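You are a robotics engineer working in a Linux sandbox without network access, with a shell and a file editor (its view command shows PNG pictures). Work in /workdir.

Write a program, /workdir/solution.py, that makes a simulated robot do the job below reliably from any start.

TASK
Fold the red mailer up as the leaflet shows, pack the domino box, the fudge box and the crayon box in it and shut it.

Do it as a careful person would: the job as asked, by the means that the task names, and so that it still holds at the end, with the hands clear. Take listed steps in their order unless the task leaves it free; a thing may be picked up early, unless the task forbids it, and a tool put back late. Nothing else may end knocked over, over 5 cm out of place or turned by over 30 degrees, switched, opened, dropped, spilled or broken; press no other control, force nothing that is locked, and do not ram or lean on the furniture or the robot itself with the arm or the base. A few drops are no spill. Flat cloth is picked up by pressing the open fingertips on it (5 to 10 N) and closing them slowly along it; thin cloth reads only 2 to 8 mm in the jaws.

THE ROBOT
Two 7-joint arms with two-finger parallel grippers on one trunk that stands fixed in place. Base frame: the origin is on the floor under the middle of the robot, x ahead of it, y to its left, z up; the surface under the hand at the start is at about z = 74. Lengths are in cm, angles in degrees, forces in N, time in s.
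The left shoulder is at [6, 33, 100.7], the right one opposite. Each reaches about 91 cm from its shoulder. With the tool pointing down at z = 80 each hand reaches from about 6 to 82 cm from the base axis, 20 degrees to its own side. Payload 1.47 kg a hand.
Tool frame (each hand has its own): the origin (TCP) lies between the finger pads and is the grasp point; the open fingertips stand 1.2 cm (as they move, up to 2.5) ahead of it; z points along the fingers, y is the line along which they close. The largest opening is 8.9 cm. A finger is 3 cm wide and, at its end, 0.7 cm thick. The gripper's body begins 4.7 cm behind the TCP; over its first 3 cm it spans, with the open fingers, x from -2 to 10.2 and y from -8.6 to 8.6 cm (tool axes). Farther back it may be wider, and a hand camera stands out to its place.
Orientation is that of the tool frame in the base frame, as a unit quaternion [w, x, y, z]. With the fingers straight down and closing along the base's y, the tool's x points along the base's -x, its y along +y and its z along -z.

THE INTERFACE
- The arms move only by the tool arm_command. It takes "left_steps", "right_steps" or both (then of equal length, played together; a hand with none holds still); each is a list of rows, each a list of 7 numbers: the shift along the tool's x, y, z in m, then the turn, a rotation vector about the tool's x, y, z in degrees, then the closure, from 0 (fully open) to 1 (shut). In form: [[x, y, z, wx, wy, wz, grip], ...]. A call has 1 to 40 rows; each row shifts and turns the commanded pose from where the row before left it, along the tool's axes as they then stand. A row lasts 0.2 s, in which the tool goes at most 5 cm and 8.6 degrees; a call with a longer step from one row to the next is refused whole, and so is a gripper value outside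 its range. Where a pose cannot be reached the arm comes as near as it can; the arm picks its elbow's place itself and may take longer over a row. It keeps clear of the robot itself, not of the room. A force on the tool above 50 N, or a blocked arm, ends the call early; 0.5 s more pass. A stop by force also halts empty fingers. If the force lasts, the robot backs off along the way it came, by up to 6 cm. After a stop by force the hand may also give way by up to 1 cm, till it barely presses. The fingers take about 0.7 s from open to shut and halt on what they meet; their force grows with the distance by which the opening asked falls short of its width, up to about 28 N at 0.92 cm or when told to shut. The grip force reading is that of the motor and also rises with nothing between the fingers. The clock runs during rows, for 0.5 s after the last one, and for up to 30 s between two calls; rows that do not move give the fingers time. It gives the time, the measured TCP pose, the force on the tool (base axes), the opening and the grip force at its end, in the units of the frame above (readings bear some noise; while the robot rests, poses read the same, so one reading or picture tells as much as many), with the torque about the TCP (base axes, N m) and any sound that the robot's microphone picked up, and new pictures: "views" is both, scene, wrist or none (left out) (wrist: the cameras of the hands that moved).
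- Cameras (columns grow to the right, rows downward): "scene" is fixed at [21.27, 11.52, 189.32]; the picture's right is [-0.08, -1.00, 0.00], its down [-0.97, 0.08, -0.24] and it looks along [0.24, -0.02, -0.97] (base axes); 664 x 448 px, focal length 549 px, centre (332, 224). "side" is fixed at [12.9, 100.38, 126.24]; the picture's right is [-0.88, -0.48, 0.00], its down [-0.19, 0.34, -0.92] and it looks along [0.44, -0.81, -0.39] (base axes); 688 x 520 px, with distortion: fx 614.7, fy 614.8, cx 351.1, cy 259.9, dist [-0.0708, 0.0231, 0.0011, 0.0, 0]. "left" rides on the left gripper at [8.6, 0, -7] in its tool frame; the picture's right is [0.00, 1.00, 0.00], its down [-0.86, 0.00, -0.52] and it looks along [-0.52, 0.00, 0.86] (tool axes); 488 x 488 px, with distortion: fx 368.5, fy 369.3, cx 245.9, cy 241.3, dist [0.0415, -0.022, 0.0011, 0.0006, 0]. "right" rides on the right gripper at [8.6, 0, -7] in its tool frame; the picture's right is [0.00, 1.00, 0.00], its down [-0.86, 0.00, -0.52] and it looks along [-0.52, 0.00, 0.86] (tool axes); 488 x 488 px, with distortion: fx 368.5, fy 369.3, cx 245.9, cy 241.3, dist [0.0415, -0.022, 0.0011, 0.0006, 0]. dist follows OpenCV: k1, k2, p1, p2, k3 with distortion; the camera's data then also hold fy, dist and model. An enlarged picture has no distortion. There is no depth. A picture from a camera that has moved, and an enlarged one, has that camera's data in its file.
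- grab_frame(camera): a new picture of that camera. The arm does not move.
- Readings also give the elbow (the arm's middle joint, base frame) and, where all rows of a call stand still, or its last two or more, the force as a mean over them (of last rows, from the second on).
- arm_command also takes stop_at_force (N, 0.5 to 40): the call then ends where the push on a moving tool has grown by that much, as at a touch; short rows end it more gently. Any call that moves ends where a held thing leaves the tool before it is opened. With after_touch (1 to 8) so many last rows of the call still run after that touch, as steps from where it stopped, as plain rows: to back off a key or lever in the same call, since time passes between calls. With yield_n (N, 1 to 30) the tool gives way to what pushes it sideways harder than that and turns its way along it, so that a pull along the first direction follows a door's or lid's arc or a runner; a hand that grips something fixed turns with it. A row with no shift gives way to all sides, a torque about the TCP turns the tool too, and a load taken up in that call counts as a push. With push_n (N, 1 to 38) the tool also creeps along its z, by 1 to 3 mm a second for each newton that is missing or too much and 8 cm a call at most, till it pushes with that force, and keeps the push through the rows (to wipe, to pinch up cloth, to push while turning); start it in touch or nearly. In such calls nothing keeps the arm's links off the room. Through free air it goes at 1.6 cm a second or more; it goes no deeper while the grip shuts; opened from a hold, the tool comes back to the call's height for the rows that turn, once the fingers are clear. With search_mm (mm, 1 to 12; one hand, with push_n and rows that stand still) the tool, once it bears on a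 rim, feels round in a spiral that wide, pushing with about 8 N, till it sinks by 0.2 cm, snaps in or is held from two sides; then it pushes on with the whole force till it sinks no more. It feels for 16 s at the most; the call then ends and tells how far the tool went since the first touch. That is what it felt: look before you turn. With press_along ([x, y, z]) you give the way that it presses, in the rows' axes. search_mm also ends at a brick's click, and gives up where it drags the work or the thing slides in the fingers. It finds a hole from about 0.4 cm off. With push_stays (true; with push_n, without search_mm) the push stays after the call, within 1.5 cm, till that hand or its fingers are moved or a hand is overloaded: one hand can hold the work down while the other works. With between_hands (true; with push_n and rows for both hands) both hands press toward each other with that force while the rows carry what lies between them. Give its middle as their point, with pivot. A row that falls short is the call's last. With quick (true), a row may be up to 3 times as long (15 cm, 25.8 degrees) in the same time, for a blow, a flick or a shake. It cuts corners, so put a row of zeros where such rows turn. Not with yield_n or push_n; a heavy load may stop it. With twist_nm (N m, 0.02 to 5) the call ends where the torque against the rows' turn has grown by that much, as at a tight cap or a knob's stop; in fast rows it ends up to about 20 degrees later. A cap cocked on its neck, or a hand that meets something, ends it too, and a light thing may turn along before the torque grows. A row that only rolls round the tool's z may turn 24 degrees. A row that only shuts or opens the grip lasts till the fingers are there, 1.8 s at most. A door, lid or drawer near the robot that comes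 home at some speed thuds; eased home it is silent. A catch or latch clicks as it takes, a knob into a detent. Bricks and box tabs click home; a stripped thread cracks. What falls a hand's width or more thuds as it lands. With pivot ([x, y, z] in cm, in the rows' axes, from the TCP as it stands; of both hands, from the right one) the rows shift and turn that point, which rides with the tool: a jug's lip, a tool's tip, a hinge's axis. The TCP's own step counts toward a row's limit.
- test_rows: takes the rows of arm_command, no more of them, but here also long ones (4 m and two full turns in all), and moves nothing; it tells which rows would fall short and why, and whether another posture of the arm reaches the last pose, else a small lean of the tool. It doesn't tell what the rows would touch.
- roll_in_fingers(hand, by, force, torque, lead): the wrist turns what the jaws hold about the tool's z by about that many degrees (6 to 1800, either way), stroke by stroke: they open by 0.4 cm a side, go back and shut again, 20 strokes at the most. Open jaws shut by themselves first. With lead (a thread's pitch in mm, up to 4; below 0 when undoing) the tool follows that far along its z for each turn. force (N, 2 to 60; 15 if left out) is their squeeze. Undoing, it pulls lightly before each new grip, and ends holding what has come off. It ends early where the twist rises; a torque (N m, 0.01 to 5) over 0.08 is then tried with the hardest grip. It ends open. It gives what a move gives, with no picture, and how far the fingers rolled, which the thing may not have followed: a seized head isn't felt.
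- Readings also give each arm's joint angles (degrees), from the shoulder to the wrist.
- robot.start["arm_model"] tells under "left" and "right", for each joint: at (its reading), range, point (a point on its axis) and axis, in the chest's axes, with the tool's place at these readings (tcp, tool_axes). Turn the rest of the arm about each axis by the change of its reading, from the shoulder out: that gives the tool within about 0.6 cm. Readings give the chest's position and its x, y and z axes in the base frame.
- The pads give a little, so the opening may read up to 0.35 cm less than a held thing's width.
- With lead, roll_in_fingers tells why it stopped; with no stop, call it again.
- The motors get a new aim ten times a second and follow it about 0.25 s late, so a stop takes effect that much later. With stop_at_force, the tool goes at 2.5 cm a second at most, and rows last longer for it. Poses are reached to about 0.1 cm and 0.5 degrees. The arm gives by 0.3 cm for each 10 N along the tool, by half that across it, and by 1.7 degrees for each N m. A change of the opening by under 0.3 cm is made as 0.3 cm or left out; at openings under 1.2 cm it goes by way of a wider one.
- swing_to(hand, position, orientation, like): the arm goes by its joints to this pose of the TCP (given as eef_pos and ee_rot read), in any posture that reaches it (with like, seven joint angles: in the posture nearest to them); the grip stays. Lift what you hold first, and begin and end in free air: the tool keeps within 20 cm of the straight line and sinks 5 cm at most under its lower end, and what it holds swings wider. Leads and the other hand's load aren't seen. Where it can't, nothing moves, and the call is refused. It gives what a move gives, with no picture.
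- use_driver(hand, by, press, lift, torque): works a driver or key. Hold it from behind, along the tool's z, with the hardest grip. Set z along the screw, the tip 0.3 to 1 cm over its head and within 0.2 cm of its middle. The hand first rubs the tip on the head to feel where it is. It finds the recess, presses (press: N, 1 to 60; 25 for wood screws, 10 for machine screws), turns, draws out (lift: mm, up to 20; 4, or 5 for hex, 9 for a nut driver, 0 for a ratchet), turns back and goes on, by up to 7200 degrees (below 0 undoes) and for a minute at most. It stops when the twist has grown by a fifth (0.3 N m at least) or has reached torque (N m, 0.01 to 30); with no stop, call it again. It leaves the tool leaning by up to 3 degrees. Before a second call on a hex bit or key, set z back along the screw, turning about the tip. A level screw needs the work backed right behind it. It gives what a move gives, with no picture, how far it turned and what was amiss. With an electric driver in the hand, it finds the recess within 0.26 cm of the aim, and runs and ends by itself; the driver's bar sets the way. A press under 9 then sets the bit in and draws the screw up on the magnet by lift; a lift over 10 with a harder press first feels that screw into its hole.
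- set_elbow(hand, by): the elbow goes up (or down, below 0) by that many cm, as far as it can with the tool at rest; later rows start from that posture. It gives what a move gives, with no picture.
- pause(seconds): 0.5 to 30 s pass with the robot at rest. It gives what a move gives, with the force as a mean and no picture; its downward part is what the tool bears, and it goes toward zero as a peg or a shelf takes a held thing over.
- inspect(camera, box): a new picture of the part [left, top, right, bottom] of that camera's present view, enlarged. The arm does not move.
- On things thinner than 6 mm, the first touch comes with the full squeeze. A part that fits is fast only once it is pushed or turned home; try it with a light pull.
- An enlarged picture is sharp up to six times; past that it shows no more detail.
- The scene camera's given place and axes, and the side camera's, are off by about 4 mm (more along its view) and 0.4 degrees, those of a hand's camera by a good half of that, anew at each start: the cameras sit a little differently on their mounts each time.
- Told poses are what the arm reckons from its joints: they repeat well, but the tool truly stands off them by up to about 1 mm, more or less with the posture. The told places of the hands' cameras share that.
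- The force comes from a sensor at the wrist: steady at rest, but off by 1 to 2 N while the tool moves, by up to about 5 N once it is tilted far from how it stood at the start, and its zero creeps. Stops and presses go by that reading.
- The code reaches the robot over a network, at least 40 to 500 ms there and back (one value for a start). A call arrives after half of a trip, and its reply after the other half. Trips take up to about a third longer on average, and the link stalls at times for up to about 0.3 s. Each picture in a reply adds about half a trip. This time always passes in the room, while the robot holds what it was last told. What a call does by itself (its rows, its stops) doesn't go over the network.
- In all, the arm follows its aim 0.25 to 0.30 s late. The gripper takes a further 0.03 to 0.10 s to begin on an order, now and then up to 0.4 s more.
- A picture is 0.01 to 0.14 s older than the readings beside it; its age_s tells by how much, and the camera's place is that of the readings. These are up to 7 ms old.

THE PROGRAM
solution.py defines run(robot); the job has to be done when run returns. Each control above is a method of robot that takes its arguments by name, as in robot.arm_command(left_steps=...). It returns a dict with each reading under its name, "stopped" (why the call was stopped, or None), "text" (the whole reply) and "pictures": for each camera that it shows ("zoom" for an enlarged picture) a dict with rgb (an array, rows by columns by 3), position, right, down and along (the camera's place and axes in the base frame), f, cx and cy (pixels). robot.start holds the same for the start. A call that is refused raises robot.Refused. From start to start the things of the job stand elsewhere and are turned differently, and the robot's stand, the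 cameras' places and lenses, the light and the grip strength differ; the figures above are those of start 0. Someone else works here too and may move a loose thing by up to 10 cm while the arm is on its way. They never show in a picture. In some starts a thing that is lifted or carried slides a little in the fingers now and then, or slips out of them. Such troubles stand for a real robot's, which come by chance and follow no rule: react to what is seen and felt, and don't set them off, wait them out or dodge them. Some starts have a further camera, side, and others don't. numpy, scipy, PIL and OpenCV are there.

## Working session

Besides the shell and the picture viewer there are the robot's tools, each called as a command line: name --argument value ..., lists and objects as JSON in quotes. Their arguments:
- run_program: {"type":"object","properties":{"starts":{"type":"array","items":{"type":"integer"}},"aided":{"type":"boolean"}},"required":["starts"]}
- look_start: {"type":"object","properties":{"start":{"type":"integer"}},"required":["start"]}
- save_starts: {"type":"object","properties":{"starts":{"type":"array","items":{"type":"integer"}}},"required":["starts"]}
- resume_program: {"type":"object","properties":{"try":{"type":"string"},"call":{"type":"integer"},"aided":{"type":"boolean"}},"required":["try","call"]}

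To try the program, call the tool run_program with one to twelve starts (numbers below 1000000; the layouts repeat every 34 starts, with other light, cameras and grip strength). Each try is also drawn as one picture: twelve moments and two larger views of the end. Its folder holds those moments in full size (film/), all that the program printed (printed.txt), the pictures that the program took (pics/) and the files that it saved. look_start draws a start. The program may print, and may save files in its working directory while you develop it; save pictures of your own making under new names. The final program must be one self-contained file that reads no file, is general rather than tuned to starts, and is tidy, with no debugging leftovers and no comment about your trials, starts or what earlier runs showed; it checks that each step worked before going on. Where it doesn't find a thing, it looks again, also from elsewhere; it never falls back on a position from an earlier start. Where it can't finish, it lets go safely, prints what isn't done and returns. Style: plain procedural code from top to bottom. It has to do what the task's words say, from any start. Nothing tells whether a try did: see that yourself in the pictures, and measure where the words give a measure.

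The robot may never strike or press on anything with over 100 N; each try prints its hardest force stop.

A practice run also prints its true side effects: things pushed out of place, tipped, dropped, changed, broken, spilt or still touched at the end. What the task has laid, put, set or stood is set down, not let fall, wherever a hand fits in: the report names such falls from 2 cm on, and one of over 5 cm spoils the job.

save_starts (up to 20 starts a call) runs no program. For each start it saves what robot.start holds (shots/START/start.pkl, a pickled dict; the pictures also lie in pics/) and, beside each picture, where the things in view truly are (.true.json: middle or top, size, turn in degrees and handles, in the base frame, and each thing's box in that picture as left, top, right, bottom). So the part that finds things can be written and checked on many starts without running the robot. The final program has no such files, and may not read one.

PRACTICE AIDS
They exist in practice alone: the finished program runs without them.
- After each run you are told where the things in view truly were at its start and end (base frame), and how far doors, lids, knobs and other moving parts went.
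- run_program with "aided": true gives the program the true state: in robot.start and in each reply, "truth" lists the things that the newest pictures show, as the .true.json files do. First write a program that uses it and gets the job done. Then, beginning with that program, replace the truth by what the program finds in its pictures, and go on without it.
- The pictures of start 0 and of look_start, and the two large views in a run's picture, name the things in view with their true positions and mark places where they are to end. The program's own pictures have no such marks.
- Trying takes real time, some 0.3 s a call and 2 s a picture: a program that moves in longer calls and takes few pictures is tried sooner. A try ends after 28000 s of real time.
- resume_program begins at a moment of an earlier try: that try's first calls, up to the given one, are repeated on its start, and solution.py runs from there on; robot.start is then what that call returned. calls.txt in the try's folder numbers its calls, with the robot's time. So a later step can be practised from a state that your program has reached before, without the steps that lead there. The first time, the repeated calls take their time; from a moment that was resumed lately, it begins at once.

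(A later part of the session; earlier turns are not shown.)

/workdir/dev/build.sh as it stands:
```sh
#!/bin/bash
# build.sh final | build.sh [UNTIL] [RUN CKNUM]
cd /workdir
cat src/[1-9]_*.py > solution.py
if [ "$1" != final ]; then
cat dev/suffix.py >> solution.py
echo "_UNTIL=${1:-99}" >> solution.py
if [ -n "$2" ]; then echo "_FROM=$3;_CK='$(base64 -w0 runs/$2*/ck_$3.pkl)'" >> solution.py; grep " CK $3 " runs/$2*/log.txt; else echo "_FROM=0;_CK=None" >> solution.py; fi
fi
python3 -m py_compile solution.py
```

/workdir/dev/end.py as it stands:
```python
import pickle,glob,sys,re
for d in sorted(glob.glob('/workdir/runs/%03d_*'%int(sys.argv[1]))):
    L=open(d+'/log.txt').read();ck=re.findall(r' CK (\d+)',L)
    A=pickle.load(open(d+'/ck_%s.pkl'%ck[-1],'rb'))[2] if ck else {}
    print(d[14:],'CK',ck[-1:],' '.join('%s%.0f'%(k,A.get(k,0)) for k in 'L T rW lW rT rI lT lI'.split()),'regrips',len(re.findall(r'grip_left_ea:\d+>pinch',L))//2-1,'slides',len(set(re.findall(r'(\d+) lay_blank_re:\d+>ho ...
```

run_program --starts '[16,19,20,23,25,28,30,31,32,0,6]' --aided true

```text
start 16: the program ran to its end; ended at 749 s after 351 calls; force stops 0; side effects: none; picture: runs/066_start16/film.png
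truly, at the start (base frame, cm): red mailer middle [44.0, 20.1, 74.1], turned -78.0 degrees; domino box middle [45.9, -9.6, 74.8], turned -137.0 degrees; red mailer inside top [44.4, 20.2, 74.3], turned -78.0 degrees; fudge box middle [67.4, 37.5, 74.8], turned -136.0 degrees; crayon box middle [47.8, -24.0, 74.8], turned -4.0 degrees; red mailer right inner wall middle [48.2, 0.7, 74.1], turned to 0.0 degrees (shut 90.0, open 0.0); red mailer right wall top middle [47.4, 4.5, 74.1], turned to 0.0 degrees (shut 90.0, open 0.0); red mailer left back ear middle [50.3, 32.0, 74.1], turned to 0.0 degrees (shut 90.0, open 0.0); red mailer left lid wing middle [58.9, 33.5, 74.1], turned to 0.0 degrees (shut 90.0, open 0.0); red mailer right outer wall middle [46.6, 8.4, 74.1], turned to -0.0 degrees (shut 90.0, open 0.0); red mailer back wall middle [52.6, 22.0, 74.1], turned to -0.0 degrees (shut 90.0, open 0.0); red mailer lid middle [61.1, 23.9, 74.1], turned to -0.0 degrees (shut 90.0, open 0.0); red mailer right front ear middle [37.7, 8.3, 74.1], turned to -0.0 degrees (shut 90.0, open 0.0); red mailer left outer wall middle [41.5, 31.9, 74.1], turned to -0.0 degrees (shut 90.0, open 0.0); red mailer left wall top middle [40.6, 35.8, 74.1], turned to 0.0 degrees (shut 90.0, open 0.0); red mailer tuck flap middle [69.1, 25.6, 74.1], turned to -0.0 degrees (shut 90.0, open 0.0)
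truly, at the end (base frame, cm): red mailer middle [48.4, -0.9, 74.1], turned -88.0 degrees; domino box middle [48.3, -0.8, 75.1], turned -88.0 degrees; red mailer inside top [48.8, -0.9, 74.3], turned -88.0 degrees; fudge box middle [48.5, -0.8, 76.7], turned 92.0 degrees; crayon box middle [48.5, -1.0, 78.3], turned 92.0 degrees
truly, parts that move: red mailer right inner wall turns from 90 (shut) to 0 (open) degrees: 0 at the start, 0 to 110.1 on the way, 88 at the end; red mailer right wall top turns from 90 (shut) to 0 (open) degrees: 0 at the start, 0 to 99 on the way, 91.5 at the end; red mailer left back ear turns from 90 (shut) to 0 (open) degrees: 0 at the start, -1.2 to 164.5 on the way, 89.5 at the end; red mailer left lid wing turns from 90 (shut) to 0 (open) degrees: 0 at the start, 0 to 172 on the way, 93.3 at the end; red mailer right outer wall turns from 90 (shut) to 0 (open) degrees: -0 at the start, -0 to 90.3 on the way, 89.6 at the end; red mailer back wall turns from 90 (shut) to 0 (open) degrees: -0 at the start, -0 to 90.9 on the way, 90.9 at the end; red mailer lid turns from 90 (shut) to 0 (open) degrees: -0 at the start, -79.5 to 91.3 on the way, 91.3 at the end; red mailer right front ear turns from 90 (shut) to 0 (open) degrees: -0 at the start, -0.5 to 172 on the way, 89.5 at the end
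The mailer is folded, packed and shut.

start 19: the program ran to its end; ended at 739 s after 325 calls; force stops 0; side effects: none; picture: runs/066_start19/film.png
truly, at the start (base frame, cm): red mailer middle [58.3, 6.9, 74.1], turned -90.0 degrees; domino box middle [57.4, -23.0, 74.8], turned -127.0 degrees; red mailer inside top [58.7, 6.9, 74.3], turned -90.0 degrees; fudge box middle [60.4, 40.4, 74.8], turned -73.0 degrees; crayon box middle [74.2, -16.6, 74.8], turned 117.0 degrees; red mailer left front ear middle [49.7, 17.2, 74.1], turned to -0.0 degrees (shut 90.0, open 0.0); red mailer front wall middle [49.5, 7.0, 74.1], turned to -0.0 degrees (shut 90.0, open 0.0); red mailer left outer wall middle [58.4, 18.9, 74.1], turned to -0.0 degrees (shut 90.0, open 0.0); red mailer left wall top middle [58.4, 22.9, 74.1], turned to 0.0 degrees (shut 90.0, open 0.0); red mailer left inner wall middle [58.5, 26.8, 74.1], turned to 0.0 degrees (shut 90.0, open 0.0); red mailer right front ear middle [49.6, -3.3, 74.1], turned to -0.0 degrees (shut 90.0, open 0.0); red mailer left back ear middle [67.0, 17.1, 74.1], turned to 0.0 degrees (shut 90.0, open 0.0); red mailer back wall middle [67.1, 6.8, 74.1], turned to -0.0 degrees (shut 90.0, open 0.0); red mailer right outer wall middle [58.2, -5.1, 74.1], turned to -0.0 degrees (shut 90.0, open 0.0); red mailer right wall top middle [58.2, -9.1, 74.1], turned to -0.0 degrees (shut 90.0, open 0.0); red mailer right back ear middle [66.9, -3.5, 74.1], turned to 0.0 degrees (shut 90.0, open 0.0)
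truly, at the end (base frame, cm): red mailer middle [47.8, -0.8, 74.1], turned -88.0 degrees; domino box middle [47.7, -0.5, 75.1], turned -88.0 degrees; red mailer inside top [48.2, -0.8, 74.3], turned -88.0 degrees; fudge box middle [47.9, -0.8, 76.7], turned -89.0 degrees; crayon box middle [47.8, -0.4, 78.3], turned -89.0 degrees
truly, parts that move: red mailer left front ear turns from 90 (shut) to 0 (open) degrees: -0 at the start, -0.3 to 172 on the way, 89.5 at the end; red mailer front wall turns from 90 (shut) to 0 (open) degrees: -0 at the start, -0 to 90.2 on the way, 89.4 at the end; red mailer left outer wall turns from 90 (shut) to 0 (open) degrees: -0 at the start, -0.2 to 90.3 on the way, 89.6 at the end; red mailer left wall top turns from 90 (shut) to 0 (open) degrees: 0 at the start, 0 to 99 on the way, 90.2 at the end; red mailer left inner wall turns from 90 (shut) to 0 (open) degrees: 0 at the start, -0.1 to 110.3 on the way, 89.2 at the end; red mailer right front ear turns from 90 (shut) to 0 (open) degrees: -0 at the start, -0.3 to 172 on the way, 89.5 at the end; red mailer left back ear turns from 90 (shut) to 0 (open) degrees: 0 at the start, -1.1 to 164.4 on the way, 89.5 at the end; red mailer back wall turns from 90 (shut) to 0 (open) degrees: -0 at the start, -0 to 90.4 on the way, 90 at the end
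The mailer is folded, packed and shut.

start 20: the program ran to its end; ended at 786 s after 332 calls; force stops 0; side effects: none; picture: runs/066_start20/film.png
truly, at the start (base frame, cm): red mailer middle [42.1, 8.3, 74.1], turned -122.0 degrees; domino box middle [43.5, -26.7, 74.8], turned 73.0 degrees; red mailer inside top [42.4, 8.0, 74.3], turned -122.0 degrees; fudge box middle [61.5, 34.1, 74.8], turned -10.0 degrees; crayon box middle [66.1, -20.1, 74.8], turned -124.0 degrees; red mailer right lid wing middle [51.6, -9.3, 74.1], turned to 0.0 degrees (shut 90.0, open 0.0); red mailer left front ear middle [40.1, 21.5, 74.1], turned to -0.0 degrees (shut 90.0, open 0.0); red mailer left outer wall middle [48.4, 18.5, 74.1], turned to -0.0 degrees (shut 90.0, open 0.0); red mailer left wall top middle [50.5, 21.8, 74.1], turned to 0.0 degrees (shut 90.0, open 0.0); red mailer front wall middle [34.6, 12.9, 74.1], turned to -0.0 degrees (shut 90.0, open 0.0); red mailer right back ear middle [44.0, -5.0, 74.1], turned to 0.0 degrees (shut 90.0, open 0.0); red mailer left inner wall middle [52.6, 25.1, 74.1], turned to 0.0 degrees (shut 90.0, open 0.0); red mailer left back ear middle [54.9, 12.4, 74.1], turned to 0.0 degrees (shut 90.0, open 0.0); red mailer right inner wall middle [31.6, -8.6, 74.1], turned to 0.0 degrees (shut 90.0, open 0.0); red mailer back wall middle [49.6, 3.6, 74.1], turned to -0.0 degrees (shut 90.0, open 0.0); red mailer right wall top middle [33.7, -5.3, 74.1], turned to 0.0 degrees (shut 90.0, open 0.0)
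truly, at the end (base frame, cm): red mailer middle [48.8, -1.7, 74.1], turned -89.0 degrees; domino box middle [48.8, -2.1, 75.1], turned 91.0 degrees; red mailer inside top [49.2, -1.7, 74.3], turned -89.0 degrees; fudge box middle [48.8, -1.7, 76.7], turned -89.0 degrees; crayon box middle [48.8, -2.1, 78.3], turned -89.0 degrees
truly, parts that move: red mailer right lid wing turns from 90 (shut) to 0 (open) degrees: 0 at the start, 0 to 172 on the way, 94.8 at the end; red mailer left front ear turns from 90 (shut) to 0 (open) degrees: -0 at the start, -0.4 to 172 on the way, 89.6 at the end; red mailer left outer wall turns from 90 (shut) to 0 (open) degrees: -0 at the start, -0.1 to 90.3 on the way, 89.6 at the end; red mailer left wall top turns from 90 (shut) to 0 (open) degrees: 0 at the start, 0 to 99 on the way, 90.4 at the end; red mailer front wall turns from 90 (shut) to 0 (open) degrees: -0 at the start, -0 to 91.1 on the way, 89.4 at the end; red mailer right back ear turns from 90 (shut) to 0 (open) degrees: 0 at the start, -1 to 163.4 on the way, 89.5 at the end; red mailer left inner wall turns from 90 (shut) to 0 (open) degrees: 0 at the start, -0.1 to 110.2 on the way, 89 at the end; red mailer left back ear turns from 90 (shut) to 0 (open) degrees: 0 at the start, -1.2 to 165.8 on the way, 89.5 at the end
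The mailer is folded, packed and shut.

start 23: the program ran to its end; ended at 699 s after 316 calls; force stops 0; side effects: none; picture: runs/066_start23/film.png
truly, at the start (base frame, cm): red mailer middle [39.7, 28.9, 74.1], turned -95.0 degrees; domino box middle [46.4, -7.3, 74.8], turned -95.0 degrees; red mailer inside top [40.1, 28.9, 74.3], turned -95.0 degrees; fudge box middle [62.4, 52.5, 74.8], turned -55.0 degrees; crayon box middle [53.7, 4.3, 74.8], turned -4.0 degrees; red mailer left wall top middle [41.0, 44.9, 74.1], turned to 0.0 degrees (shut 90.0, open 0.0); red mailer left inner wall middle [41.3, 48.8, 74.1], turned to 0.0 degrees (shut 90.0, open 0.0); red mailer left outer wall middle [40.7, 40.9, 74.1], turned to -0.0 degrees (shut 90.0, open 0.0); red mailer right inner wall middle [38.2, 9.1, 74.1], turned to 0.0 degrees (shut 90.0, open 0.0); red mailer left front ear middle [31.9, 39.9, 74.1], turned to -0.0 degrees (shut 90.0, open 0.0); red mailer right wall top middle [38.5, 13.0, 74.1], turned to 0.0 degrees (shut 90.0, open 0.0); red mailer left back ear middle [49.2, 38.5, 74.1], turned to 0.0 degrees (shut 90.0, open 0.0); red mailer right back ear middle [47.5, 18.0, 74.1], turned to 0.0 degrees (shut 90.0, open 0.0); red mailer right outer wall middle [38.8, 17.0, 74.1], turned to -0.0 degrees (shut 90.0, open 0.0); red mailer front wall middle [31.0, 29.6, 74.1], turned to -0.0 degrees (shut 90.0, open 0.0); red mailer right lid wing middle [56.2, 17.7, 74.1], turned to 0.0 degrees (shut 90.0, open 0.0)
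truly, at the end (base frame, cm): red mailer middle [48.4, -1.0, 74.1], turned -87.0 degrees; domino box middle [48.3, -1.1, 75.1], turned -87.0 degrees; red mailer inside top [48.8, -1.0, 74.3], turned -87.0 degrees; fudge box middle [48.4, -0.8, 76.7], turned -87.0 degrees; crayon box middle [48.4, -0.9, 78.3], turned -87.0 degrees
truly, parts that move: red mailer left wall top turns from 90 (shut) to 0 (open) degrees: 0 at the start, 0 to 98.6 on the way, 87.7 at the end; red mailer left inner wall turns from 90 (shut) to 0 (open) degrees: 0 at the start, -0.1 to 99.1 on the way, 91.8 at the end; red mailer left outer wall turns from 90 (shut) to 0 (open) degrees: -0 at the start, -0.1 to 90.3 on the way, 89.6 at the end; red mailer right inner wall turns from 90 (shut) to 0 (open) degrees: 0 at the start, 0 to 109.2 on the way, 88.2 at the end; red mailer left front ear turns from 90 (shut) to 0 (open) degrees: -0 at the start, -0.4 to 172 on the way, 89.5 at the end; red mailer right wall top turns from 90 (shut) to 0 (open) degrees: 0 at the start, 0 to 98.9 on the way, 91.2 at the end; red mailer left back ear turns from 90 (shut) to 0 (open) degrees: 0 at the start, -1.1 to 168.2 on the way, 89.5 at the end; red mailer right back ear turns from 90 (shut) to 0 (open) degrees: 0 at the start, -0.9 to 164.6 on the way, 89.5 at the end
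The mailer is folded, packed and shut.

start 25: the program ran to its end; ended at 789 s after 336 calls; force stops 0; side effects: none; picture: runs/066_start25/film.png
truly, at the start (base frame, cm): red mailer middle [54.4, 5.7, 74.1], turned -120.0 degrees; domino box middle [59.9, -26.6, 74.8], turned -37.0 degrees; red mailer inside top [54.7, 5.5, 74.3], turned -120.0 degrees; fudge box middle [67.5, 37.9, 74.8], turned -15.0 degrees; crayon box middle [86.3, -12.0, 74.8], turned 49.0 degrees; red mailer left front ear middle [52.1, 19.0, 74.1], turned to -0.0 degrees (shut 90.0, open 0.0); red mailer front wall middle [46.8, 10.1, 74.1], turned to -0.0 degrees (shut 90.0, open 0.0); red mailer right inner wall middle [44.4, -11.4, 74.1], turned to 0.0 degrees (shut 90.0, open 0.0); red mailer left outer wall middle [60.4, 16.1, 74.1], turned to -0.0 degrees (shut 90.0, open 0.0); red mailer left wall top middle [62.4, 19.5, 74.1], turned to 0.0 degrees (shut 90.0, open 0.0); red mailer right wall top middle [46.3, -8.1, 74.1], turned to 0.0 degrees (shut 90.0, open 0.0); red mailer left inner wall middle [64.4, 22.9, 74.1], turned to 0.0 degrees (shut 90.0, open 0.0); red mailer right outer wall middle [48.3, -4.6, 74.1], turned to -0.0 degrees (shut 90.0, open 0.0); red mailer right back ear middle [56.7, -7.5, 74.1], turned to 0.0 degrees (shut 90.0, open 0.0); red mailer right front ear middle [41.7, 1.2, 74.1], turned to -0.0 degrees (shut 90.0, open 0.0); red mailer left back ear middle [67.0, 10.3, 74.1], turned to 0.0 degrees (shut 90.0, open 0.0)
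truly, at the end (base frame, cm): red mailer middle [47.6, -0.7, 74.1], turned -90.0 degrees; domino box middle [47.5, -0.5, 75.1], turned 90.0 degrees; red mailer inside top [48.0, -0.7, 74.3], turned -90.0 degrees; fudge box middle [47.6, -0.8, 76.7], turned -91.0 degrees; crayon box middle [47.6, -0.5, 78.3], turned 89.0 degrees
truly, parts that move: red mailer left front ear turns from 90 (shut) to 0 (open) degrees: -0 at the start, -0.4 to 172 on the way, 89.5 at the end; red mailer front wall turns from 90 (shut) to 0 (open) degrees: -0 at the start, -0 to 90.4 on the way, 89.4 at the end; red mailer right inner wall turns from 90 (shut) to 0 (open) degrees: 0 at the start, 0 to 99.6 on the way, 87 at the end; red mailer left outer wall turns from 90 (shut) to 0 (open) degrees: -0 at the start, -0.1 to 90.3 on the way, 89.6 at the end; red mailer left wall top turns from 90 (shut) to 0 (open) degrees: 0 at the start, 0 to 99.3 on the way, 88.8 at the end; red mailer right wall top turns from 90 (shut) to 0 (open) degrees: 0 at the start, 0 to 99.1 on the way, 92.4 at the end; red mailer left inner wall turns from 90 (shut) to 0 (open) degrees: 0 at the start, -0.2 to 111.2 on the way, 90.6 at the end; red mailer right outer wall turns from 90 (shut) to 0 (open) degrees: -0 at the start, -0 to 90.1 on the way, 89.6 at the end
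The mailer is folded, packed and shut.

start 28: the program ran to its end; ended at 717 s after 322 calls; force stops 0; side effects: none; picture: runs/066_start28/film.png
truly, at the start (base frame, cm): red mailer middle [49.1, 4.3, 74.1], turned -6.0 degrees; domino box middle [37.9, -19.5, 74.8], turned -12.0 degrees; red mailer inside top [49.2, 4.7, 74.3], turned -6.0 degrees; fudge box middle [41.4, 48.1, 74.8], turned 40.0 degrees; crayon box middle [55.1, -18.1, 74.8], turned -1.0 degrees; red mailer left lid wing middle [41.0, 22.6, 74.1], turned to 0.0 degrees (shut 90.0, open 0.0); red mailer lid middle [50.9, 21.7, 74.1], turned to -0.0 degrees (shut 90.0, open 0.0); red mailer left back ear middle [39.8, 13.9, 74.1], turned to 0.0 degrees (shut 90.0, open 0.0); red mailer back wall middle [50.0, 13.1, 74.1], turned to -0.0 degrees (shut 90.0, open 0.0); red mailer tuck flap middle [51.7, 29.9, 74.1], turned to -0.0 degrees (shut 90.0, open 0.0); red mailer front wall middle [48.3, -4.4, 74.1], turned to 0.0 degrees (shut 90.0, open 0.0); red mailer right lid wing middle [60.7, 20.6, 74.1], turned to 0.0 degrees (shut 90.0, open 0.0); red mailer left front ear middle [38.1, -3.3, 74.1], turned to -0.0 degrees (shut 90.0, open 0.0); red mailer left outer wall middle [37.2, 5.5, 74.1], turned to -0.0 degrees (shut 90.0, open 0.0); red mailer right back ear middle [60.2, 11.9, 74.1], turned to 0.0 degrees (shut 90.0, open 0.0); red mailer left wall top middle [33.2, 5.9, 74.1], turned to -0.0 degrees (shut 90.0, open 0.0)
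truly, at the end (base frame, cm): red mailer middle [47.3, -0.4, 74.1], turned -90.0 degrees; domino box middle [47.1, -0.2, 75.1], turned 90.0 degrees; red mailer inside top [47.7, -0.4, 74.3], turned -90.0 degrees; fudge box middle [47.1, -0.4, 76.7], turned -91.0 degrees; crayon box middle [47.2, -0.1, 78.3], turned 89.0 degrees
truly, parts that move: red mailer left lid wing turns from 90 (shut) to 0 (open) degrees: 0 at the start, 0 to 172 on the way, 93.7 at the end; red mailer lid turns from 90 (shut) to 0 (open) degrees: -0 at the start, -81 to 91.5 on the way, 91.5 at the end; red mailer left back ear turns from 90 (shut) to 0 (open) degrees: 0 at the start, -1.1 to 164.7 on the way, 89.5 at the end; red mailer back wall turns from 90 (shut) to 0 (open) degrees: -0 at the start, -0 to 90.8 on the way, 90.1 at the end; red mailer tuck flap turns from 90 (shut) to 0 (open) degrees: -0 at the start, -1.5 to 110.4 on the way, 88.1 at the end; red mailer front wall turns from 90 (shut) to 0 (open) degrees: 0 at the start, 0 to 90.2 on the way, 89.6 at the end; red mailer right lid wing turns from 90 (shut) to 0 (open) degrees: 0 at the start, 0 to 172 on the way, 94.5 at the end; red mailer left front ear turns from 90 (shut) to 0 (open) degrees: -0 at the start, -0.4 to 172 on the way, 89.5 at the end
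The mailer is folded, packed and shut.

start 30: the program ran to its end; ended at 689 s after 322 calls; force stops 0; side effects: none; picture: runs/066_start30/film.png
truly, at the start (base frame, cm): red mailer middle [50.0, 9.2, 74.1], turned -76.0 degrees; domino box middle [45.7, -30.0, 74.8], turned 128.0 degrees; red mailer inside top [50.4, 9.3, 74.3], turned -76.0 degrees; fudge box middle [57.9, 43.7, 74.8], turned -127.0 degrees; crayon box middle [69.4, -9.2, 74.8], turned 143.0 degrees; red mailer left wall top middle [46.1, 24.7, 74.1], turned to 0.0 degrees (shut 90.0, open 0.0); red mailer left inner wall middle [45.2, 28.5, 74.1], turned to 0.0 degrees (shut 90.0, open 0.0); red mailer left outer wall middle [47.1, 20.9, 74.1], turned to -0.0 degrees (shut 90.0, open 0.0); red mailer left back ear middle [55.9, 21.3, 74.1], turned to 0.0 degrees (shut 90.0, open 0.0); red mailer left front ear middle [39.1, 17.1, 74.1], turned to -0.0 degrees (shut 90.0, open 0.0); red mailer right inner wall middle [54.9, -10.0, 74.1], turned to 0.0 degrees (shut 90.0, open 0.0); red mailer right wall top middle [53.9, -6.3, 74.1], turned to 0.0 degrees (shut 90.0, open 0.0); red mailer right front ear middle [44.2, -2.8, 74.1], turned to -0.0 degrees (shut 90.0, open 0.0); red mailer right outer wall middle [53.0, -2.4, 74.1], turned to -0.0 degrees (shut 90.0, open 0.0); red mailer left lid wing middle [64.4, 23.1, 74.1], turned to 0.0 degrees (shut 90.0, open 0.0); red mailer back wall middle [58.6, 11.4, 74.1], turned to -0.0 degrees (shut 90.0, open 0.0)
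truly, at the end (base frame, cm): red mailer middle [48.5, -0.4, 74.1], turned -89.0 degrees; domino box middle [48.4, -0.1, 75.1], turned -89.0 degrees; red mailer inside top [48.9, -0.4, 74.3], turned -89.0 degrees; fudge box middle [48.5, 0.1, 76.7], turned 91.0 degrees; crayon box middle [48.4, -0.2, 78.3], turned -90.0 degrees
truly, parts that move: red mailer left wall top turns from 90 (shut) to 0 (open) degrees: 0 at the start, 0 to 99.2 on the way, 89.9 at the end; red mailer left inner wall turns from 90 (shut) to 0 (open) degrees: 0 at the start, -0.3 to 106.6 on the way, 89.6 at the end; red mailer left outer wall turns from 90 (shut) to 0 (open) degrees: -0 at the start, -0 to 90.4 on the way, 89.6 at the end; red mailer left back ear turns from 90 (shut) to 0 (open) degrees: 0 at the start, -1.2 to 162.2 on the way, 89.5 at the end; red mailer left front ear turns from 90 (shut) to 0 (open) degrees: -0 at the start, -0.4 to 172 on the way, 89.5 at the end; red mailer right inner wall turns from 90 (shut) to 0 (open) degrees: 0 at the start, 0 to 110.2 on the way, 90 at the end; red mailer right wall top turns from 90 (shut) to 0 (open) degrees: 0 at the start, 0 to 99 on the way, 89.5 at the end; red mailer right front ear turns from 90 (shut) to 0 (open) degrees: -0 at the start, -0.4 to 172 on the way, 89.5 at the end
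The mailer is folded, packed and shut.

start 31: the program ran to its end; ended at 702 s after 329 calls; force stops 0; side effects: none; picture: runs/066_start31/film.png
truly, at the start (base frame, cm): red mailer middle [43.2, -1.1, 74.1], turned -109.0 degrees; domino box middle [38.6, -30.5, 74.8], turned -99.0 degrees; red mailer inside top [43.5, -1.2, 74.3], turned -109.0 degrees; fudge box middle [50.4, 32.2, 74.8], turned 96.0 degrees; crayon box middle [52.6, -33.4, 74.8], turned 62.0 degrees; red mailer left front ear middle [38.3, 11.5, 74.1], turned to -0.0 degrees (shut 90.0, open 0.0); red mailer front wall middle [34.9, 1.8, 74.1], turned to -0.0 degrees (shut 90.0, open 0.0); red mailer left outer wall middle [47.1, 10.3, 74.1], turned to -0.0 degrees (shut 90.0, open 0.0); red mailer right inner wall middle [36.7, -19.9, 74.1], turned to 0.0 degrees (shut 90.0, open 0.0); red mailer right wall top middle [37.9, -16.2, 74.1], turned to 0.0 degrees (shut 90.0, open 0.0); red mailer left wall top middle [48.4, 14.0, 74.1], turned to 0.0 degrees (shut 90.0, open 0.0); red mailer right outer wall middle [39.2, -12.4, 74.1], turned to -0.0 degrees (shut 90.0, open 0.0); red mailer left inner wall middle [49.6, 17.7, 74.1], turned to 0.0 degrees (shut 90.0, open 0.0); red mailer left back ear middle [54.7, 5.8, 74.1], turned to 0.0 degrees (shut 90.0, open 0.0); red mailer right back ear middle [48.0, -13.6, 74.1], turned to 0.0 degrees (shut 90.0, open 0.0); red mailer right front ear middle [31.6, -8.0, 74.1], turned to -0.0 degrees (shut 90.0, open 0.0)
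truly, at the end (base frame, cm): red mailer middle [48.0, -1.2, 74.1], turned -88.0 degrees; domino box middle [47.8, -0.9, 75.1], turned -89.0 degrees; red mailer inside top [48.4, -1.2, 74.3], turned -88.0 degrees; fudge box middle [47.8, -1.0, 76.7], turned 92.0 degrees; crayon box middle [47.8, -1.1, 78.3], turned 92.0 degrees
truly, parts that move: red mailer left front ear turns from 90 (shut) to 0 (open) degrees: -0 at the start, -0.4 to 172 on the way, 89.5 at the end; red mailer front wall turns from 90 (shut) to 0 (open) degrees: -0 at the start, -0 to 91.1 on the way, 89.4 at the end; red mailer left outer wall turns from 90 (shut) to 0 (open) degrees: -0 at the start, -0 to 90.4 on the way, 89.6 at the end; red mailer right inner wall turns from 90 (shut) to 0 (open) degrees: 0 at the start, 0 to 109.6 on the way, 87.2 at the end; red mailer right wall top turns from 90 (shut) to 0 (open) degrees: 0 at the start, 0 to 98.9 on the way, 92.2 at the end; red mailer left wall top turns from 90 (shut) to 0 (open) degrees: 0 at the start, 0 to 99.1 on the way, 90.2 at the end; red mailer right outer wall turns from 90 (shut) to 0 (open) degrees: -0 at the start, -0 to 90.4 on the way, 89.6 at the end; red mailer left inner wall turns from 90 (shut) to 0 (open) degrees: 0 at the start, -0.1 to 110.3 on the way, 89.2 at the end
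The mailer is folded, packed and shut.

start 32: the program ran to its end; ended at 823 s after 346 calls; force stops 0; side effects: none; picture: runs/066_start32/film.png
truly, at the start (base frame, cm): red mailer middle [42.8, 5.5, 74.1], turned -79.0 degrees; domino box middle [48.7, -26.7, 74.8], turned -147.0 degrees; red mailer inside top [43.2, 5.6, 74.3], turned -79.0 degrees; fudge box middle [56.3, 48.8, 74.8], turned 7.0 degrees; crayon box middle [70.0, -11.6, 74.8], turned -10.0 degrees; red mailer right wall top middle [45.9, -10.1, 74.1], turned to 0.0 degrees (shut 90.0, open 0.0); red mailer right inner wall middle [46.6, -14.0, 74.1], turned to 0.0 degrees (shut 90.0, open 0.0); red mailer right outer wall middle [45.1, -6.2, 74.1], turned to -0.0 degrees (shut 90.0, open 0.0); red mailer right back ear middle [53.3, -2.9, 74.1], turned to 0.0 degrees (shut 90.0, open 0.0); red mailer right front ear middle [36.3, -6.2, 74.1], turned to -0.0 degrees (shut 90.0, open 0.0); red mailer right lid wing middle [61.7, -0.8, 74.1], turned to 0.0 degrees (shut 90.0, open 0.0); red mailer left outer wall middle [40.5, 17.3, 74.1], turned to -0.0 degrees (shut 90.0, open 0.0); red mailer back wall middle [51.4, 7.2, 74.1], turned to -0.0 degrees (shut 90.0, open 0.0); red mailer left wall top middle [39.7, 21.2, 74.1], turned to 0.0 degrees (shut 90.0, open 0.0); red mailer left back ear middle [49.3, 17.3, 74.1], turned to 0.0 degrees (shut 90.0, open 0.0); red mailer left inner wall middle [39.0, 25.0, 74.1], turned to 0.0 degrees (shut 90.0, open 0.0)
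truly, at the end (base frame, cm): red mailer middle [48.0, -0.9, 74.1], turned -89.0 degrees; domino box middle [47.9, -0.7, 75.1], turned -90.0 degrees; red mailer inside top [48.4, -0.9, 74.3], turned -89.0 degrees; fudge box middle [47.9, -0.8, 76.7], turned -90.0 degrees; crayon box middle [48.0, -0.7, 78.3], turned 91.0 degrees
truly, parts that move: red mailer right wall top turns from 90 (shut) to 0 (open) degrees: 0 at the start, 0 to 97.9 on the way, 92.1 at the end; red mailer right inner wall turns from 90 (shut) to 0 (open) degrees: 0 at the start, 0 to 99.6 on the way, 87.3 at the end; red mailer right outer wall turns from 90 (shut) to 0 (open) degrees: -0 at the start, -0 to 90.4 on the way, 89.6 at the end; red mailer right back ear turns from 90 (shut) to 0 (open) degrees: 0 at the start, -0.9 to 167.3 on the way, 89.5 at the end; red mailer right front ear turns from 90 (shut) to 0 (open) degrees: -0 at the start, -0.4 to 172 on the way, 89.5 at the end; red mailer right lid wing turns from 90 (shut) to 0 (open) degrees: 0 at the start, 0 to 172 on the way, 95.5 at the end; red mailer left outer wall turns from 90 (shut) to 0 (open) degrees: -0 at the start, -0.1 to 90.4 on the way, 89.6 at the end; red mailer back wall turns from 90 (shut) to 0 (open) degrees: -0 at the start, -0 to 90.1 on the way, 90.1 at the end
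The mailer is folded, packed and shut.

start 0: the program ran to its end; ended at 801 s after 337 calls; force stops 0; side effects: none; picture: runs/066_start0/film.png
truly, at the start (base frame, cm): red mailer middle [47.1, 9.5, 74.1], turned 149.0 degrees; domino box middle [39.5, -31.2, 74.8], turned 0.0 degrees; red mailer inside top [46.9, 9.2, 74.3], turned 149.0 degrees; fudge box middle [61.9, 34.7, 74.8], turned 137.0 degrees; crayon box middle [60.4, -17.2, 74.8], turned -141.0 degrees; red mailer right front ear middle [42.9, 22.3, 74.1], turned to -0.0 degrees (shut 90.0, open 0.0); red mailer left lid wing middle [46.5, -10.4, 74.1], turned to 0.0 degrees (shut 90.0, open 0.0); red mailer right outer wall middle [36.9, 15.8, 74.1], turned to -0.0 degrees (shut 90.0, open 0.0); red mailer right wall top middle [33.5, 17.9, 74.1], turned to 0.0 degrees (shut 90.0, open 0.0); red mailer front wall middle [51.7, 17.0, 74.1], turned to 0.0 degrees (shut 90.0, open 0.0); red mailer right inner wall middle [30.1, 19.9, 74.1], turned to 0.0 degrees (shut 90.0, open 0.0); red mailer left back ear middle [51.3, -3.2, 74.1], turned to 0.0 degrees (shut 90.0, open 0.0); red mailer right back ear middle [33.8, 7.5, 74.1], turned to 0.0 degrees (shut 90.0, open 0.0); red mailer back wall middle [42.5, 2.0, 74.1], turned to -0.0 degrees (shut 90.0, open 0.0); red mailer tuck flap middle [33.7, -12.4, 74.1], turned to -0.0 degrees (shut 90.0, open 0.0); red mailer lid middle [38.0, -5.4, 74.1], turned to -0.0 degrees (shut 90.0, open 0.0)
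truly, at the end (base frame, cm): red mailer middle [47.6, -0.8, 74.1], turned -88.0 degrees; domino box middle [47.5, -1.2, 75.1], turned 92.0 degrees; red mailer inside top [48.0, -0.8, 74.3], turned -88.0 degrees; fudge box middle [47.6, -1.1, 76.7], turned 92.0 degrees; crayon box middle [47.6, -1.1, 78.3], turned -88.0 degrees
truly, parts that move: red mailer right front ear turns from 90 (shut) to 0 (open) degrees: -0 at the start, -0.4 to 172 on the way, 89.5 at the end; red mailer left lid wing turns from 90 (shut) to 0 (open) degrees: 0 at the start, 0 to 172 on the way, 93.1 at the end; red mailer right outer wall turns from 90 (shut) to 0 (open) degrees: -0 at the start, -0 to 90.1 on the way, 89.6 at the end; red mailer right wall top turns from 90 (shut) to 0 (open) degrees: 0 at the start, 0 to 98.8 on the way, 91.4 at the end; red mailer front wall turns from 90 (shut) to 0 (open) degrees: 0 at the start, 0 to 90.5 on the way, 89.4 at the end; red mailer right inner wall turns from 90 (shut) to 0 (open) degrees: 0 at the start, 0 to 99.7 on the way, 88.1 at the end; red mailer left back ear turns from 90 (shut) to 0 (open) degrees: 0 at the start, -1.3 to 165.2 on the way, 89.5 at the end; red mailer right back ear turns from 90 (shut) to 0 (open) degrees: 0 at the start, -1.1 to 163.8 on the way, 89.5 at the end
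The mailer is folded, packed and shut.

start 6: the program ran to its end; ended at 751 s after 320 calls; force stops 0; side effects: none; picture: runs/066_start6/film.png
truly, at the start (base frame, cm): red mailer middle [47.5, 8.1, 74.1], turned -173.0 degrees; domino box middle [37.3, -28.5, 74.8], turned 163.0 degrees; red mailer inside top [47.5, 7.7, 74.3], turned -173.0 degrees; fudge box middle [63.0, 40.0, 74.8], turned -162.0 degrees; crayon box middle [70.6, -17.3, 74.8], turned 61.0 degrees; red mailer front wall middle [46.4, 16.8, 74.1], turned to 0.0 degrees (shut 90.0, open 0.0); red mailer left front ear middle [56.6, 17.9, 74.1], turned to -0.0 degrees (shut 90.0, open 0.0); red mailer right front ear middle [36.2, 15.5, 74.1], turned to -0.0 degrees (shut 90.0, open 0.0); red mailer right lid wing middle [39.7, -10.3, 74.1], turned to 0.0 degrees (shut 90.0, open 0.0); red mailer right back ear middle [38.3, -1.7, 74.1], turned to 0.0 degrees (shut 90.0, open 0.0); red mailer left outer wall middle [59.4, 9.5, 74.1], turned to -0.0 degrees (shut 90.0, open 0.0); red mailer lid middle [49.5, -9.3, 74.1], turned to -0.0 degrees (shut 90.0, open 0.0); red mailer right outer wall middle [35.5, 6.7, 74.1], turned to -0.0 degrees (shut 90.0, open 0.0); red mailer tuck flap middle [50.5, -17.5, 74.1], turned to -0.0 degrees (shut 90.0, open 0.0); red mailer left wall top middle [63.3, 9.9, 74.1], turned to 0.0 degrees (shut 90.0, open 0.0); red mailer back wall middle [48.5, -0.7, 74.1], turned to -0.0 degrees (shut 90.0, open 0.0)
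truly, at the end (base frame, cm): red mailer middle [48.2, -0.7, 74.1], turned -89.0 degrees; domino box middle [48.0, -0.5, 75.1], turned -89.0 degrees; red mailer inside top [48.6, -0.7, 74.3], turned -89.0 degrees; fudge box middle [48.2, -0.8, 76.7], turned 91.0 degrees; crayon box middle [48.4, -0.6, 78.3], turned 91.0 degrees
truly, parts that move: red mailer front wall turns from 90 (shut) to 0 (open) degrees: 0 at the start, 0 to 90.6 on the way, 89.4 at the end; red mailer left front ear turns from 90 (shut) to 0 (open) degrees: -0 at the start, -0.3 to 172 on the way, 89.5 at the end; red mailer right front ear turns from 90 (shut) to 0 (open) degrees: -0 at the start, -0.3 to 172 on the way, 89.5 at the end; red mailer right lid wing turns from 90 (shut) to 0 (open) degrees: 0 at the start, 0 to 172 on the way, 94.2 at the end; red mailer right back ear turns from 90 (shut) to 0 (open) degrees: 0 at the start, -0.9 to 164.4 on the way, 89.5 at the end; red mailer left outer wall turns from 90 (shut) to 0 (open) degrees: -0 at the start, -0.2 to 90.3 on the way, 89.6 at the end; red mailer lid turns from 90 (shut) to 0 (open) degrees: -0 at the start, -80.2 to 91.5 on the way, 91.5 at the end; red mailer right outer wall turns from 90 (shut) to 0 (open) degrees: -0 at the start, -0 to 90.3 on the way, 89.6 at the end
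The mailer is folded, packed and shut.
```

```bash
cd /workdir && python3 dev/end.py 66
```

```text
066_start0 CK ['12'] L91 T89 rW94 lW93 rT92 rI87 lT89 lI91 regrips 0 slides 1 picks 5 []
066_start16 CK ['12'] L91 T88 rW94 lW94 rT93 rI87 lT90 lI89 regrips 0 slides 1 picks 7 []
066_start19 CK ['12'] L91 T88 rW94 lW94 rT93 rI86 lT91 lI89 regrips 0 slides 1 picks 5 []
066_start20 CK ['12'] L90 T89 rW95 lW95 rT93 rI87 lT92 lI88 regrips 0 slides 1 picks 5 []
066_start23 CK ['12'] L92 T88 rW94 lW94 rT92 rI89 lT87 lI92 regrips 0 slides 1 picks 5 []
066_start25 CK ['12'] L91 T88 rW93 lW95 rT93 rI87 lT89 lI90 regrips 0 slides 1 picks 6 []
066_start28 CK ['12'] L92 T88 rW95 lW94 rT93 rI87 lT93 lI87 regrips 0 slides 1 picks 5 []
066_start30 CK ['12'] L91 T88 rW93 lW92 rT89 rI90 lT91 lI88 regrips 0 slides 1 picks 5 []
066_start31 CK ['12'] L91 T88 rW94 lW94 rT94 rI86 lT92 lI88 regrips 0 slides 1 picks 6 []
066_start32 CK ['12'] L91 T88 rW96 lW96 rT92 rI87 lT93 lI87 regrips 0 slides 1 picks 7 []
066_start6 CK ['12'] L92 T88 rW94 lW95 rT93 rI87 lT92 lI87 regrips 0 slides 1 picks 5 []
```

View /workdir/runs/066_start31/film.png

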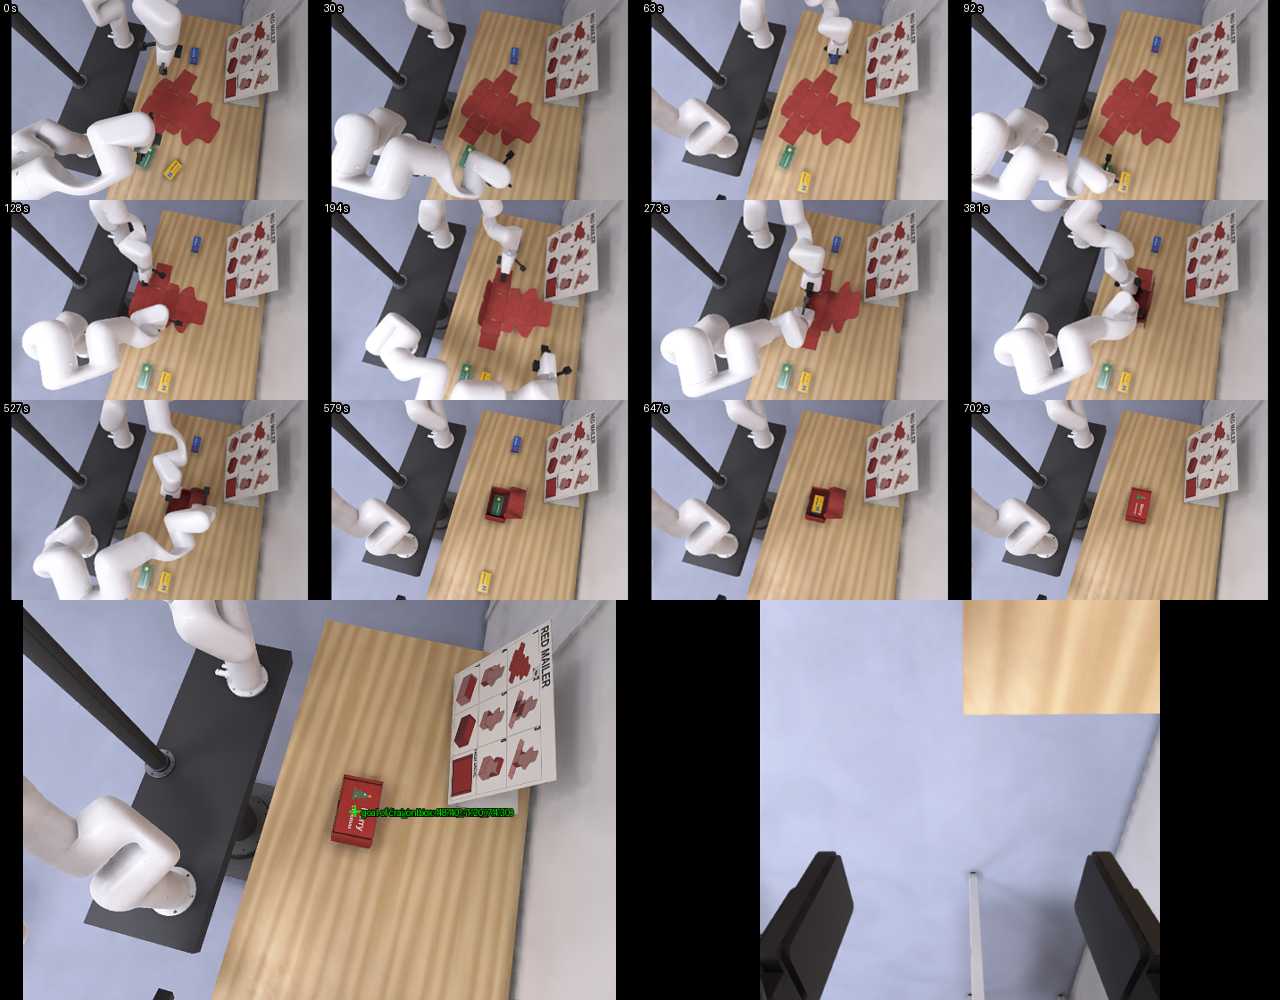

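```bash
cd /workdir && ls tmp | grep -i -E "leaf" ; ls runs | head -5; ls runs/001*/pics | head -20; dev/build.sh 99 066_start31 11 && cat >> solution.py <<'E'
_over=over_ridge;_N=[0]
def over_ridge(lid,tuck):
    _N[0]+=1
    return _over(lid,min(tuck,80) if _N[0]<=30 else tuck)
E
```

```text
003_start0
004_start30
005_start30
006_start30
007_start30
304 CK 11 t 641.2ls: cannot access 'runs/001*/pics': No such file or directory
```

```bash
cd /workdir && tail -n 6 solution.py | cut -c1-100
```

```text
_UNTIL=99
_FROM=11;_CK='gASV4wYAAAAAAAB9lCiMBXBsYWNllIwWbnVtcHkuX2NvcmUubXVsdGlhcnJheZSMDF9yZWNvbnN0cnVjdJSTlI
_over=over_ridge;_N=[0]
def over_ridge(lid,tuck):
    _N[0]+=1
    return _over(lid,min(tuck,80) if _N[0]<=30 else tuck)
```

resume_program --try "066_start31" --call 304 --aided true

```text
start 31: the program ran to its end; ended at 763 s after 51 calls; force stops 0; side effects: none; picture: runs/067_start31/film.png
truly, at the start (base frame, cm): red mailer middle [43.2, -1.1, 74.1], turned -109.0 degrees; domino box middle [38.6, -30.5, 74.8], turned -99.0 degrees; red mailer inside top [43.5, -1.2, 74.3], turned -109.0 degrees; fudge box middle [50.4, 32.2, 74.8], turned 96.0 degrees; crayon box middle [52.6, -33.4, 74.8], turned 62.0 degrees; red mailer left front ear middle [38.3, 11.5, 74.1], turned to -0.0 degrees (shut 90.0, open 0.0); red mailer front wall middle [34.9, 1.8, 74.1], turned to -0.0 degrees (shut 90.0, open 0.0); red mailer left outer wall middle [47.1, 10.3, 74.1], turned to -0.0 degrees (shut 90.0, open 0.0); red mailer right inner wall middle [36.7, -19.9, 74.1], turned to 0.0 degrees (shut 90.0, open 0.0); red mailer right wall top middle [37.9, -16.2, 74.1], turned to 0.0 degrees (shut 90.0, open 0.0); red mailer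 left wall top middle [48.4, 14.0, 74.1], turned to 0.0 degrees (shut 90.0, open 0.0); red mailer right outer wall middle [39.2, -12.4, 74.1], turned to -0.0 degrees (shut 90.0, open 0.0); red mailer left inner wall middle [49.6, 17.7, 74.1], turned to 0.0 degrees (shut 90.0, open 0.0); red mailer left back ear middle [54.7, 5.8, 74.1], turned to 0.0 degrees (shut 90.0, open 0.0); red mailer right back ear middle [48.0, -13.6, 74.1], turned to 0.0 degrees (shut 90.0, open 0.0); red mailer right front ear middle [31.6, -8.0, 74.1], turned to -0.0 degrees (shut 90.0, open 0.0)
truly, at the end (base frame, cm): red mailer middle [49.4, -2.8, 74.1], turned -74.0 degrees; domino box middle [49.2, -2.6, 75.1], turned -73.0 degrees; red mailer inside top [49.8, -2.6, 74.3], turned -74.0 degrees; fudge box middle [49.2, -2.5, 76.7], turned 107.0 degrees; crayon box middle [49.2, -2.6, 78.3], turned 107.0 degrees
truly, parts that move: red mailer left front ear turns from 90 (shut) to 0 (open) degrees: -0 at the start, -0.4 to 172 on the way, 89.5 at the end; red mailer front wall turns from 90 (shut) to 0 (open) degrees: -0 at the start, -0 to 91.1 on the way, 90.6 at the end; red mailer left outer wall turns from 90 (shut) to 0 (open) degrees: -0 at the start, -0 to 90.3 on the way, 89.6 at the end; red mailer right inner wall turns from 90 (shut) to 0 (open) degrees: 0 at the start, 0 to 110.5 on the way, 87.6 at the end; red mailer right wall top turns from 90 (shut) to 0 (open) degrees: 0 at the start, 0 to 98.9 on the way, 91.8 at the end; red mailer left wall top turns from 90 (shut) to 0 (open) degrees: 0 at the start, 0 to 98.7 on the way, 90.1 at the end; red mailer right outer wall turns from 90 (shut) to 0 (open) degrees: -0 at the start, -0 to 90.3 on the way, 89.6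 at the end; red mailer left inner wall turns from 90 (shut) to 0 (open) degrees: 0 at the start, 0 to 104.3 on the way, 89.3 at the end
Trouble while shutting the lid: the lid has sprung open again.
Trouble while shutting the lid: the lid has sprung open again.
Not done: shutting the lid
```

```bash
cd /workdir; grep -v " SW " runs/067_start31/log.txt | sed 's/^\([0-9]*\) [a-z_]*:[0-9]*>/\1 /' | cut -c1-150
```

```text
304 ===== shut_lid
306 park:325  |r[24.1 -5.  18. ] g5.5 F[0 1 0] M[0.1 0.2] -0 t0 lW92
309   fit [ 47.8  -0.6 -88.5] len75 sh0.99 err[-0.06, 0.0] 0.5
310   fit [ 47.8  -0.6 -88.6] len75 sh1.00 err[-0.06, 0.01] 0.4
311 brace_mailer:1282  |l[11.1  0.3  5.5] g0.0 F[0 0 1] M[-0.5 -0. ] -0 t0 
312 brace_mailer:1283  |l[8.6 0.4 5.5] g0.0 F[1 1 1] 
313 brace_mailer:1284  |l[ 7.9 -1.  10. ] g0.0 F[0 0 0] 
314 brace_mailer:1285  |l[ 7.8 -0.9  8. ] g0.0 F[ 1 -3 14] 
315 shut_lid:1318  |r[ 1.  16.7 18.3] g5.2 F[0 1 1] T53
317 shut_lid:1319  |r[ 1.1 -2.7 10.2] g6.9 F[-1  0  2] L60 T79 rT92
318 shut_lid:1320  |r[-0.  -3.6  7. ] g6.0 F[ 2 -1  8] L86 T53
319 shut_lid:1321  |r[ 0.  -3.6 12.7] g5.9 F[0 0 0] L55 T54
320 shut_lid:1322  |l[ 7.9 -1.  12.4] g0.0 F[0 0 1] 
321 park:325  |l[ 7.9 -1.  17.9] g0.0 F[0 0 1] rI88
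323 looks_shut:1293  |r[15.8  0.  11.9] g8.6 F[-1  1  0] M[0.9 0.6] 8 t0 B91 L47 T52
325   fit [ 48.3  -2.2 -79.2] len35 sh0.48 err[0.05, -0.09] 1.8
327 let_go:353  |r[15.9 -0.  12. ] g8.6 F[-1  1  0] M[0.9 0.6] 8 t0 
328 let_go:354  |r[24.1 -0.  15.8] g8.6 F[-1  1  0] M[0.9 0.6] 8 t0 
330 park:325  |r[24.1 -0.1 18. ] g8.6 F[-1  1  0] M[0.9 0.6] 8 t0 
331 ===== shut_lid
335   fit [ 48.1  -2.  -80.5  50.4] len63 sh0.98 err[-0.1, -0.25] 0.5
336   fit [ 48.1  -2.  -80.5  50.4] len62 sh0.96 err[-0.1, -0.24] 0.5
337 brace_mailer:1282  |l[11.2  0.4  5.5] g0.0 F[0 0 1] M[-0.5  0.2] -1 t0 
338 brace_mailer:1283  |l[8.7 0.3 5.6] g0.0 F[1 1 1] M[-0.1  0.3] 0 t0 lT90 lI89
339 brace_mailer:1284  |l[ 7.9 -1.  10. ] g0.0 F[0 0 1] M[-0.1  0.3] 0 t0 
340 brace_mailer:1285  |l[ 7.8 -1.   8. ] g0.0 F[ 2 -3 14] M[-0.1  0.3] 0 t0 
341 shut_lid:1318  |r[ 1.1 -1.1 16.8] g5.0 F[0 1 0] M[-0.1  0.3] -1 t0 
342 shut_lid:1319  |r[ 1.2 -1.9  9.6] g4.9 F[ 1 -2  1] M[-0.1  0.9] 3 t0 L81 T71
343 shut_lid:1320  |r[-0.  -3.7  7. ] g6.1 F[1 1 6] M[-0.1  0.9] 3 t0 L86 T46
344 shut_lid:1321  |r[-0.1 -3.8 12.8] g6.0 F[0 1 0] M[-0.1  0.9] 3 t0 L54 T51
345 shut_lid:1322  |l[ 7.9 -1.1 12.4] g0.0 F[0 0 1] M[-0.1  1. ] 3 t0 
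346 park:325  |l[ 7.9 -1.1 18. ] g0.0 F[0 0 1] M[-0.1  1. ] 3 t0 
348 looks_shut:1293  |r[15.9 -0.  12.1] g8.9 F[-1  1  0] M[0.4 1.1] 6 t0 L50
350   fit [ 49.3  -2.8 -72. ] len35 sh0.48 err[0.03, -0.07] 2.0
352 let_go:353  |r[15.9  0.1 12. ] g8.9 F[0 1 0] M[0.4 1.1] 6 t0 
353 let_go:354  |r[24.1 -0.  15.8] g8.9 F[-1  2  0] M[0.4 1.1] 6 t0 
354 park:325  |r[24.1  0.  17.9] g8.9 F[0 1 0] M[0.4 1.1] 6 t0 
```

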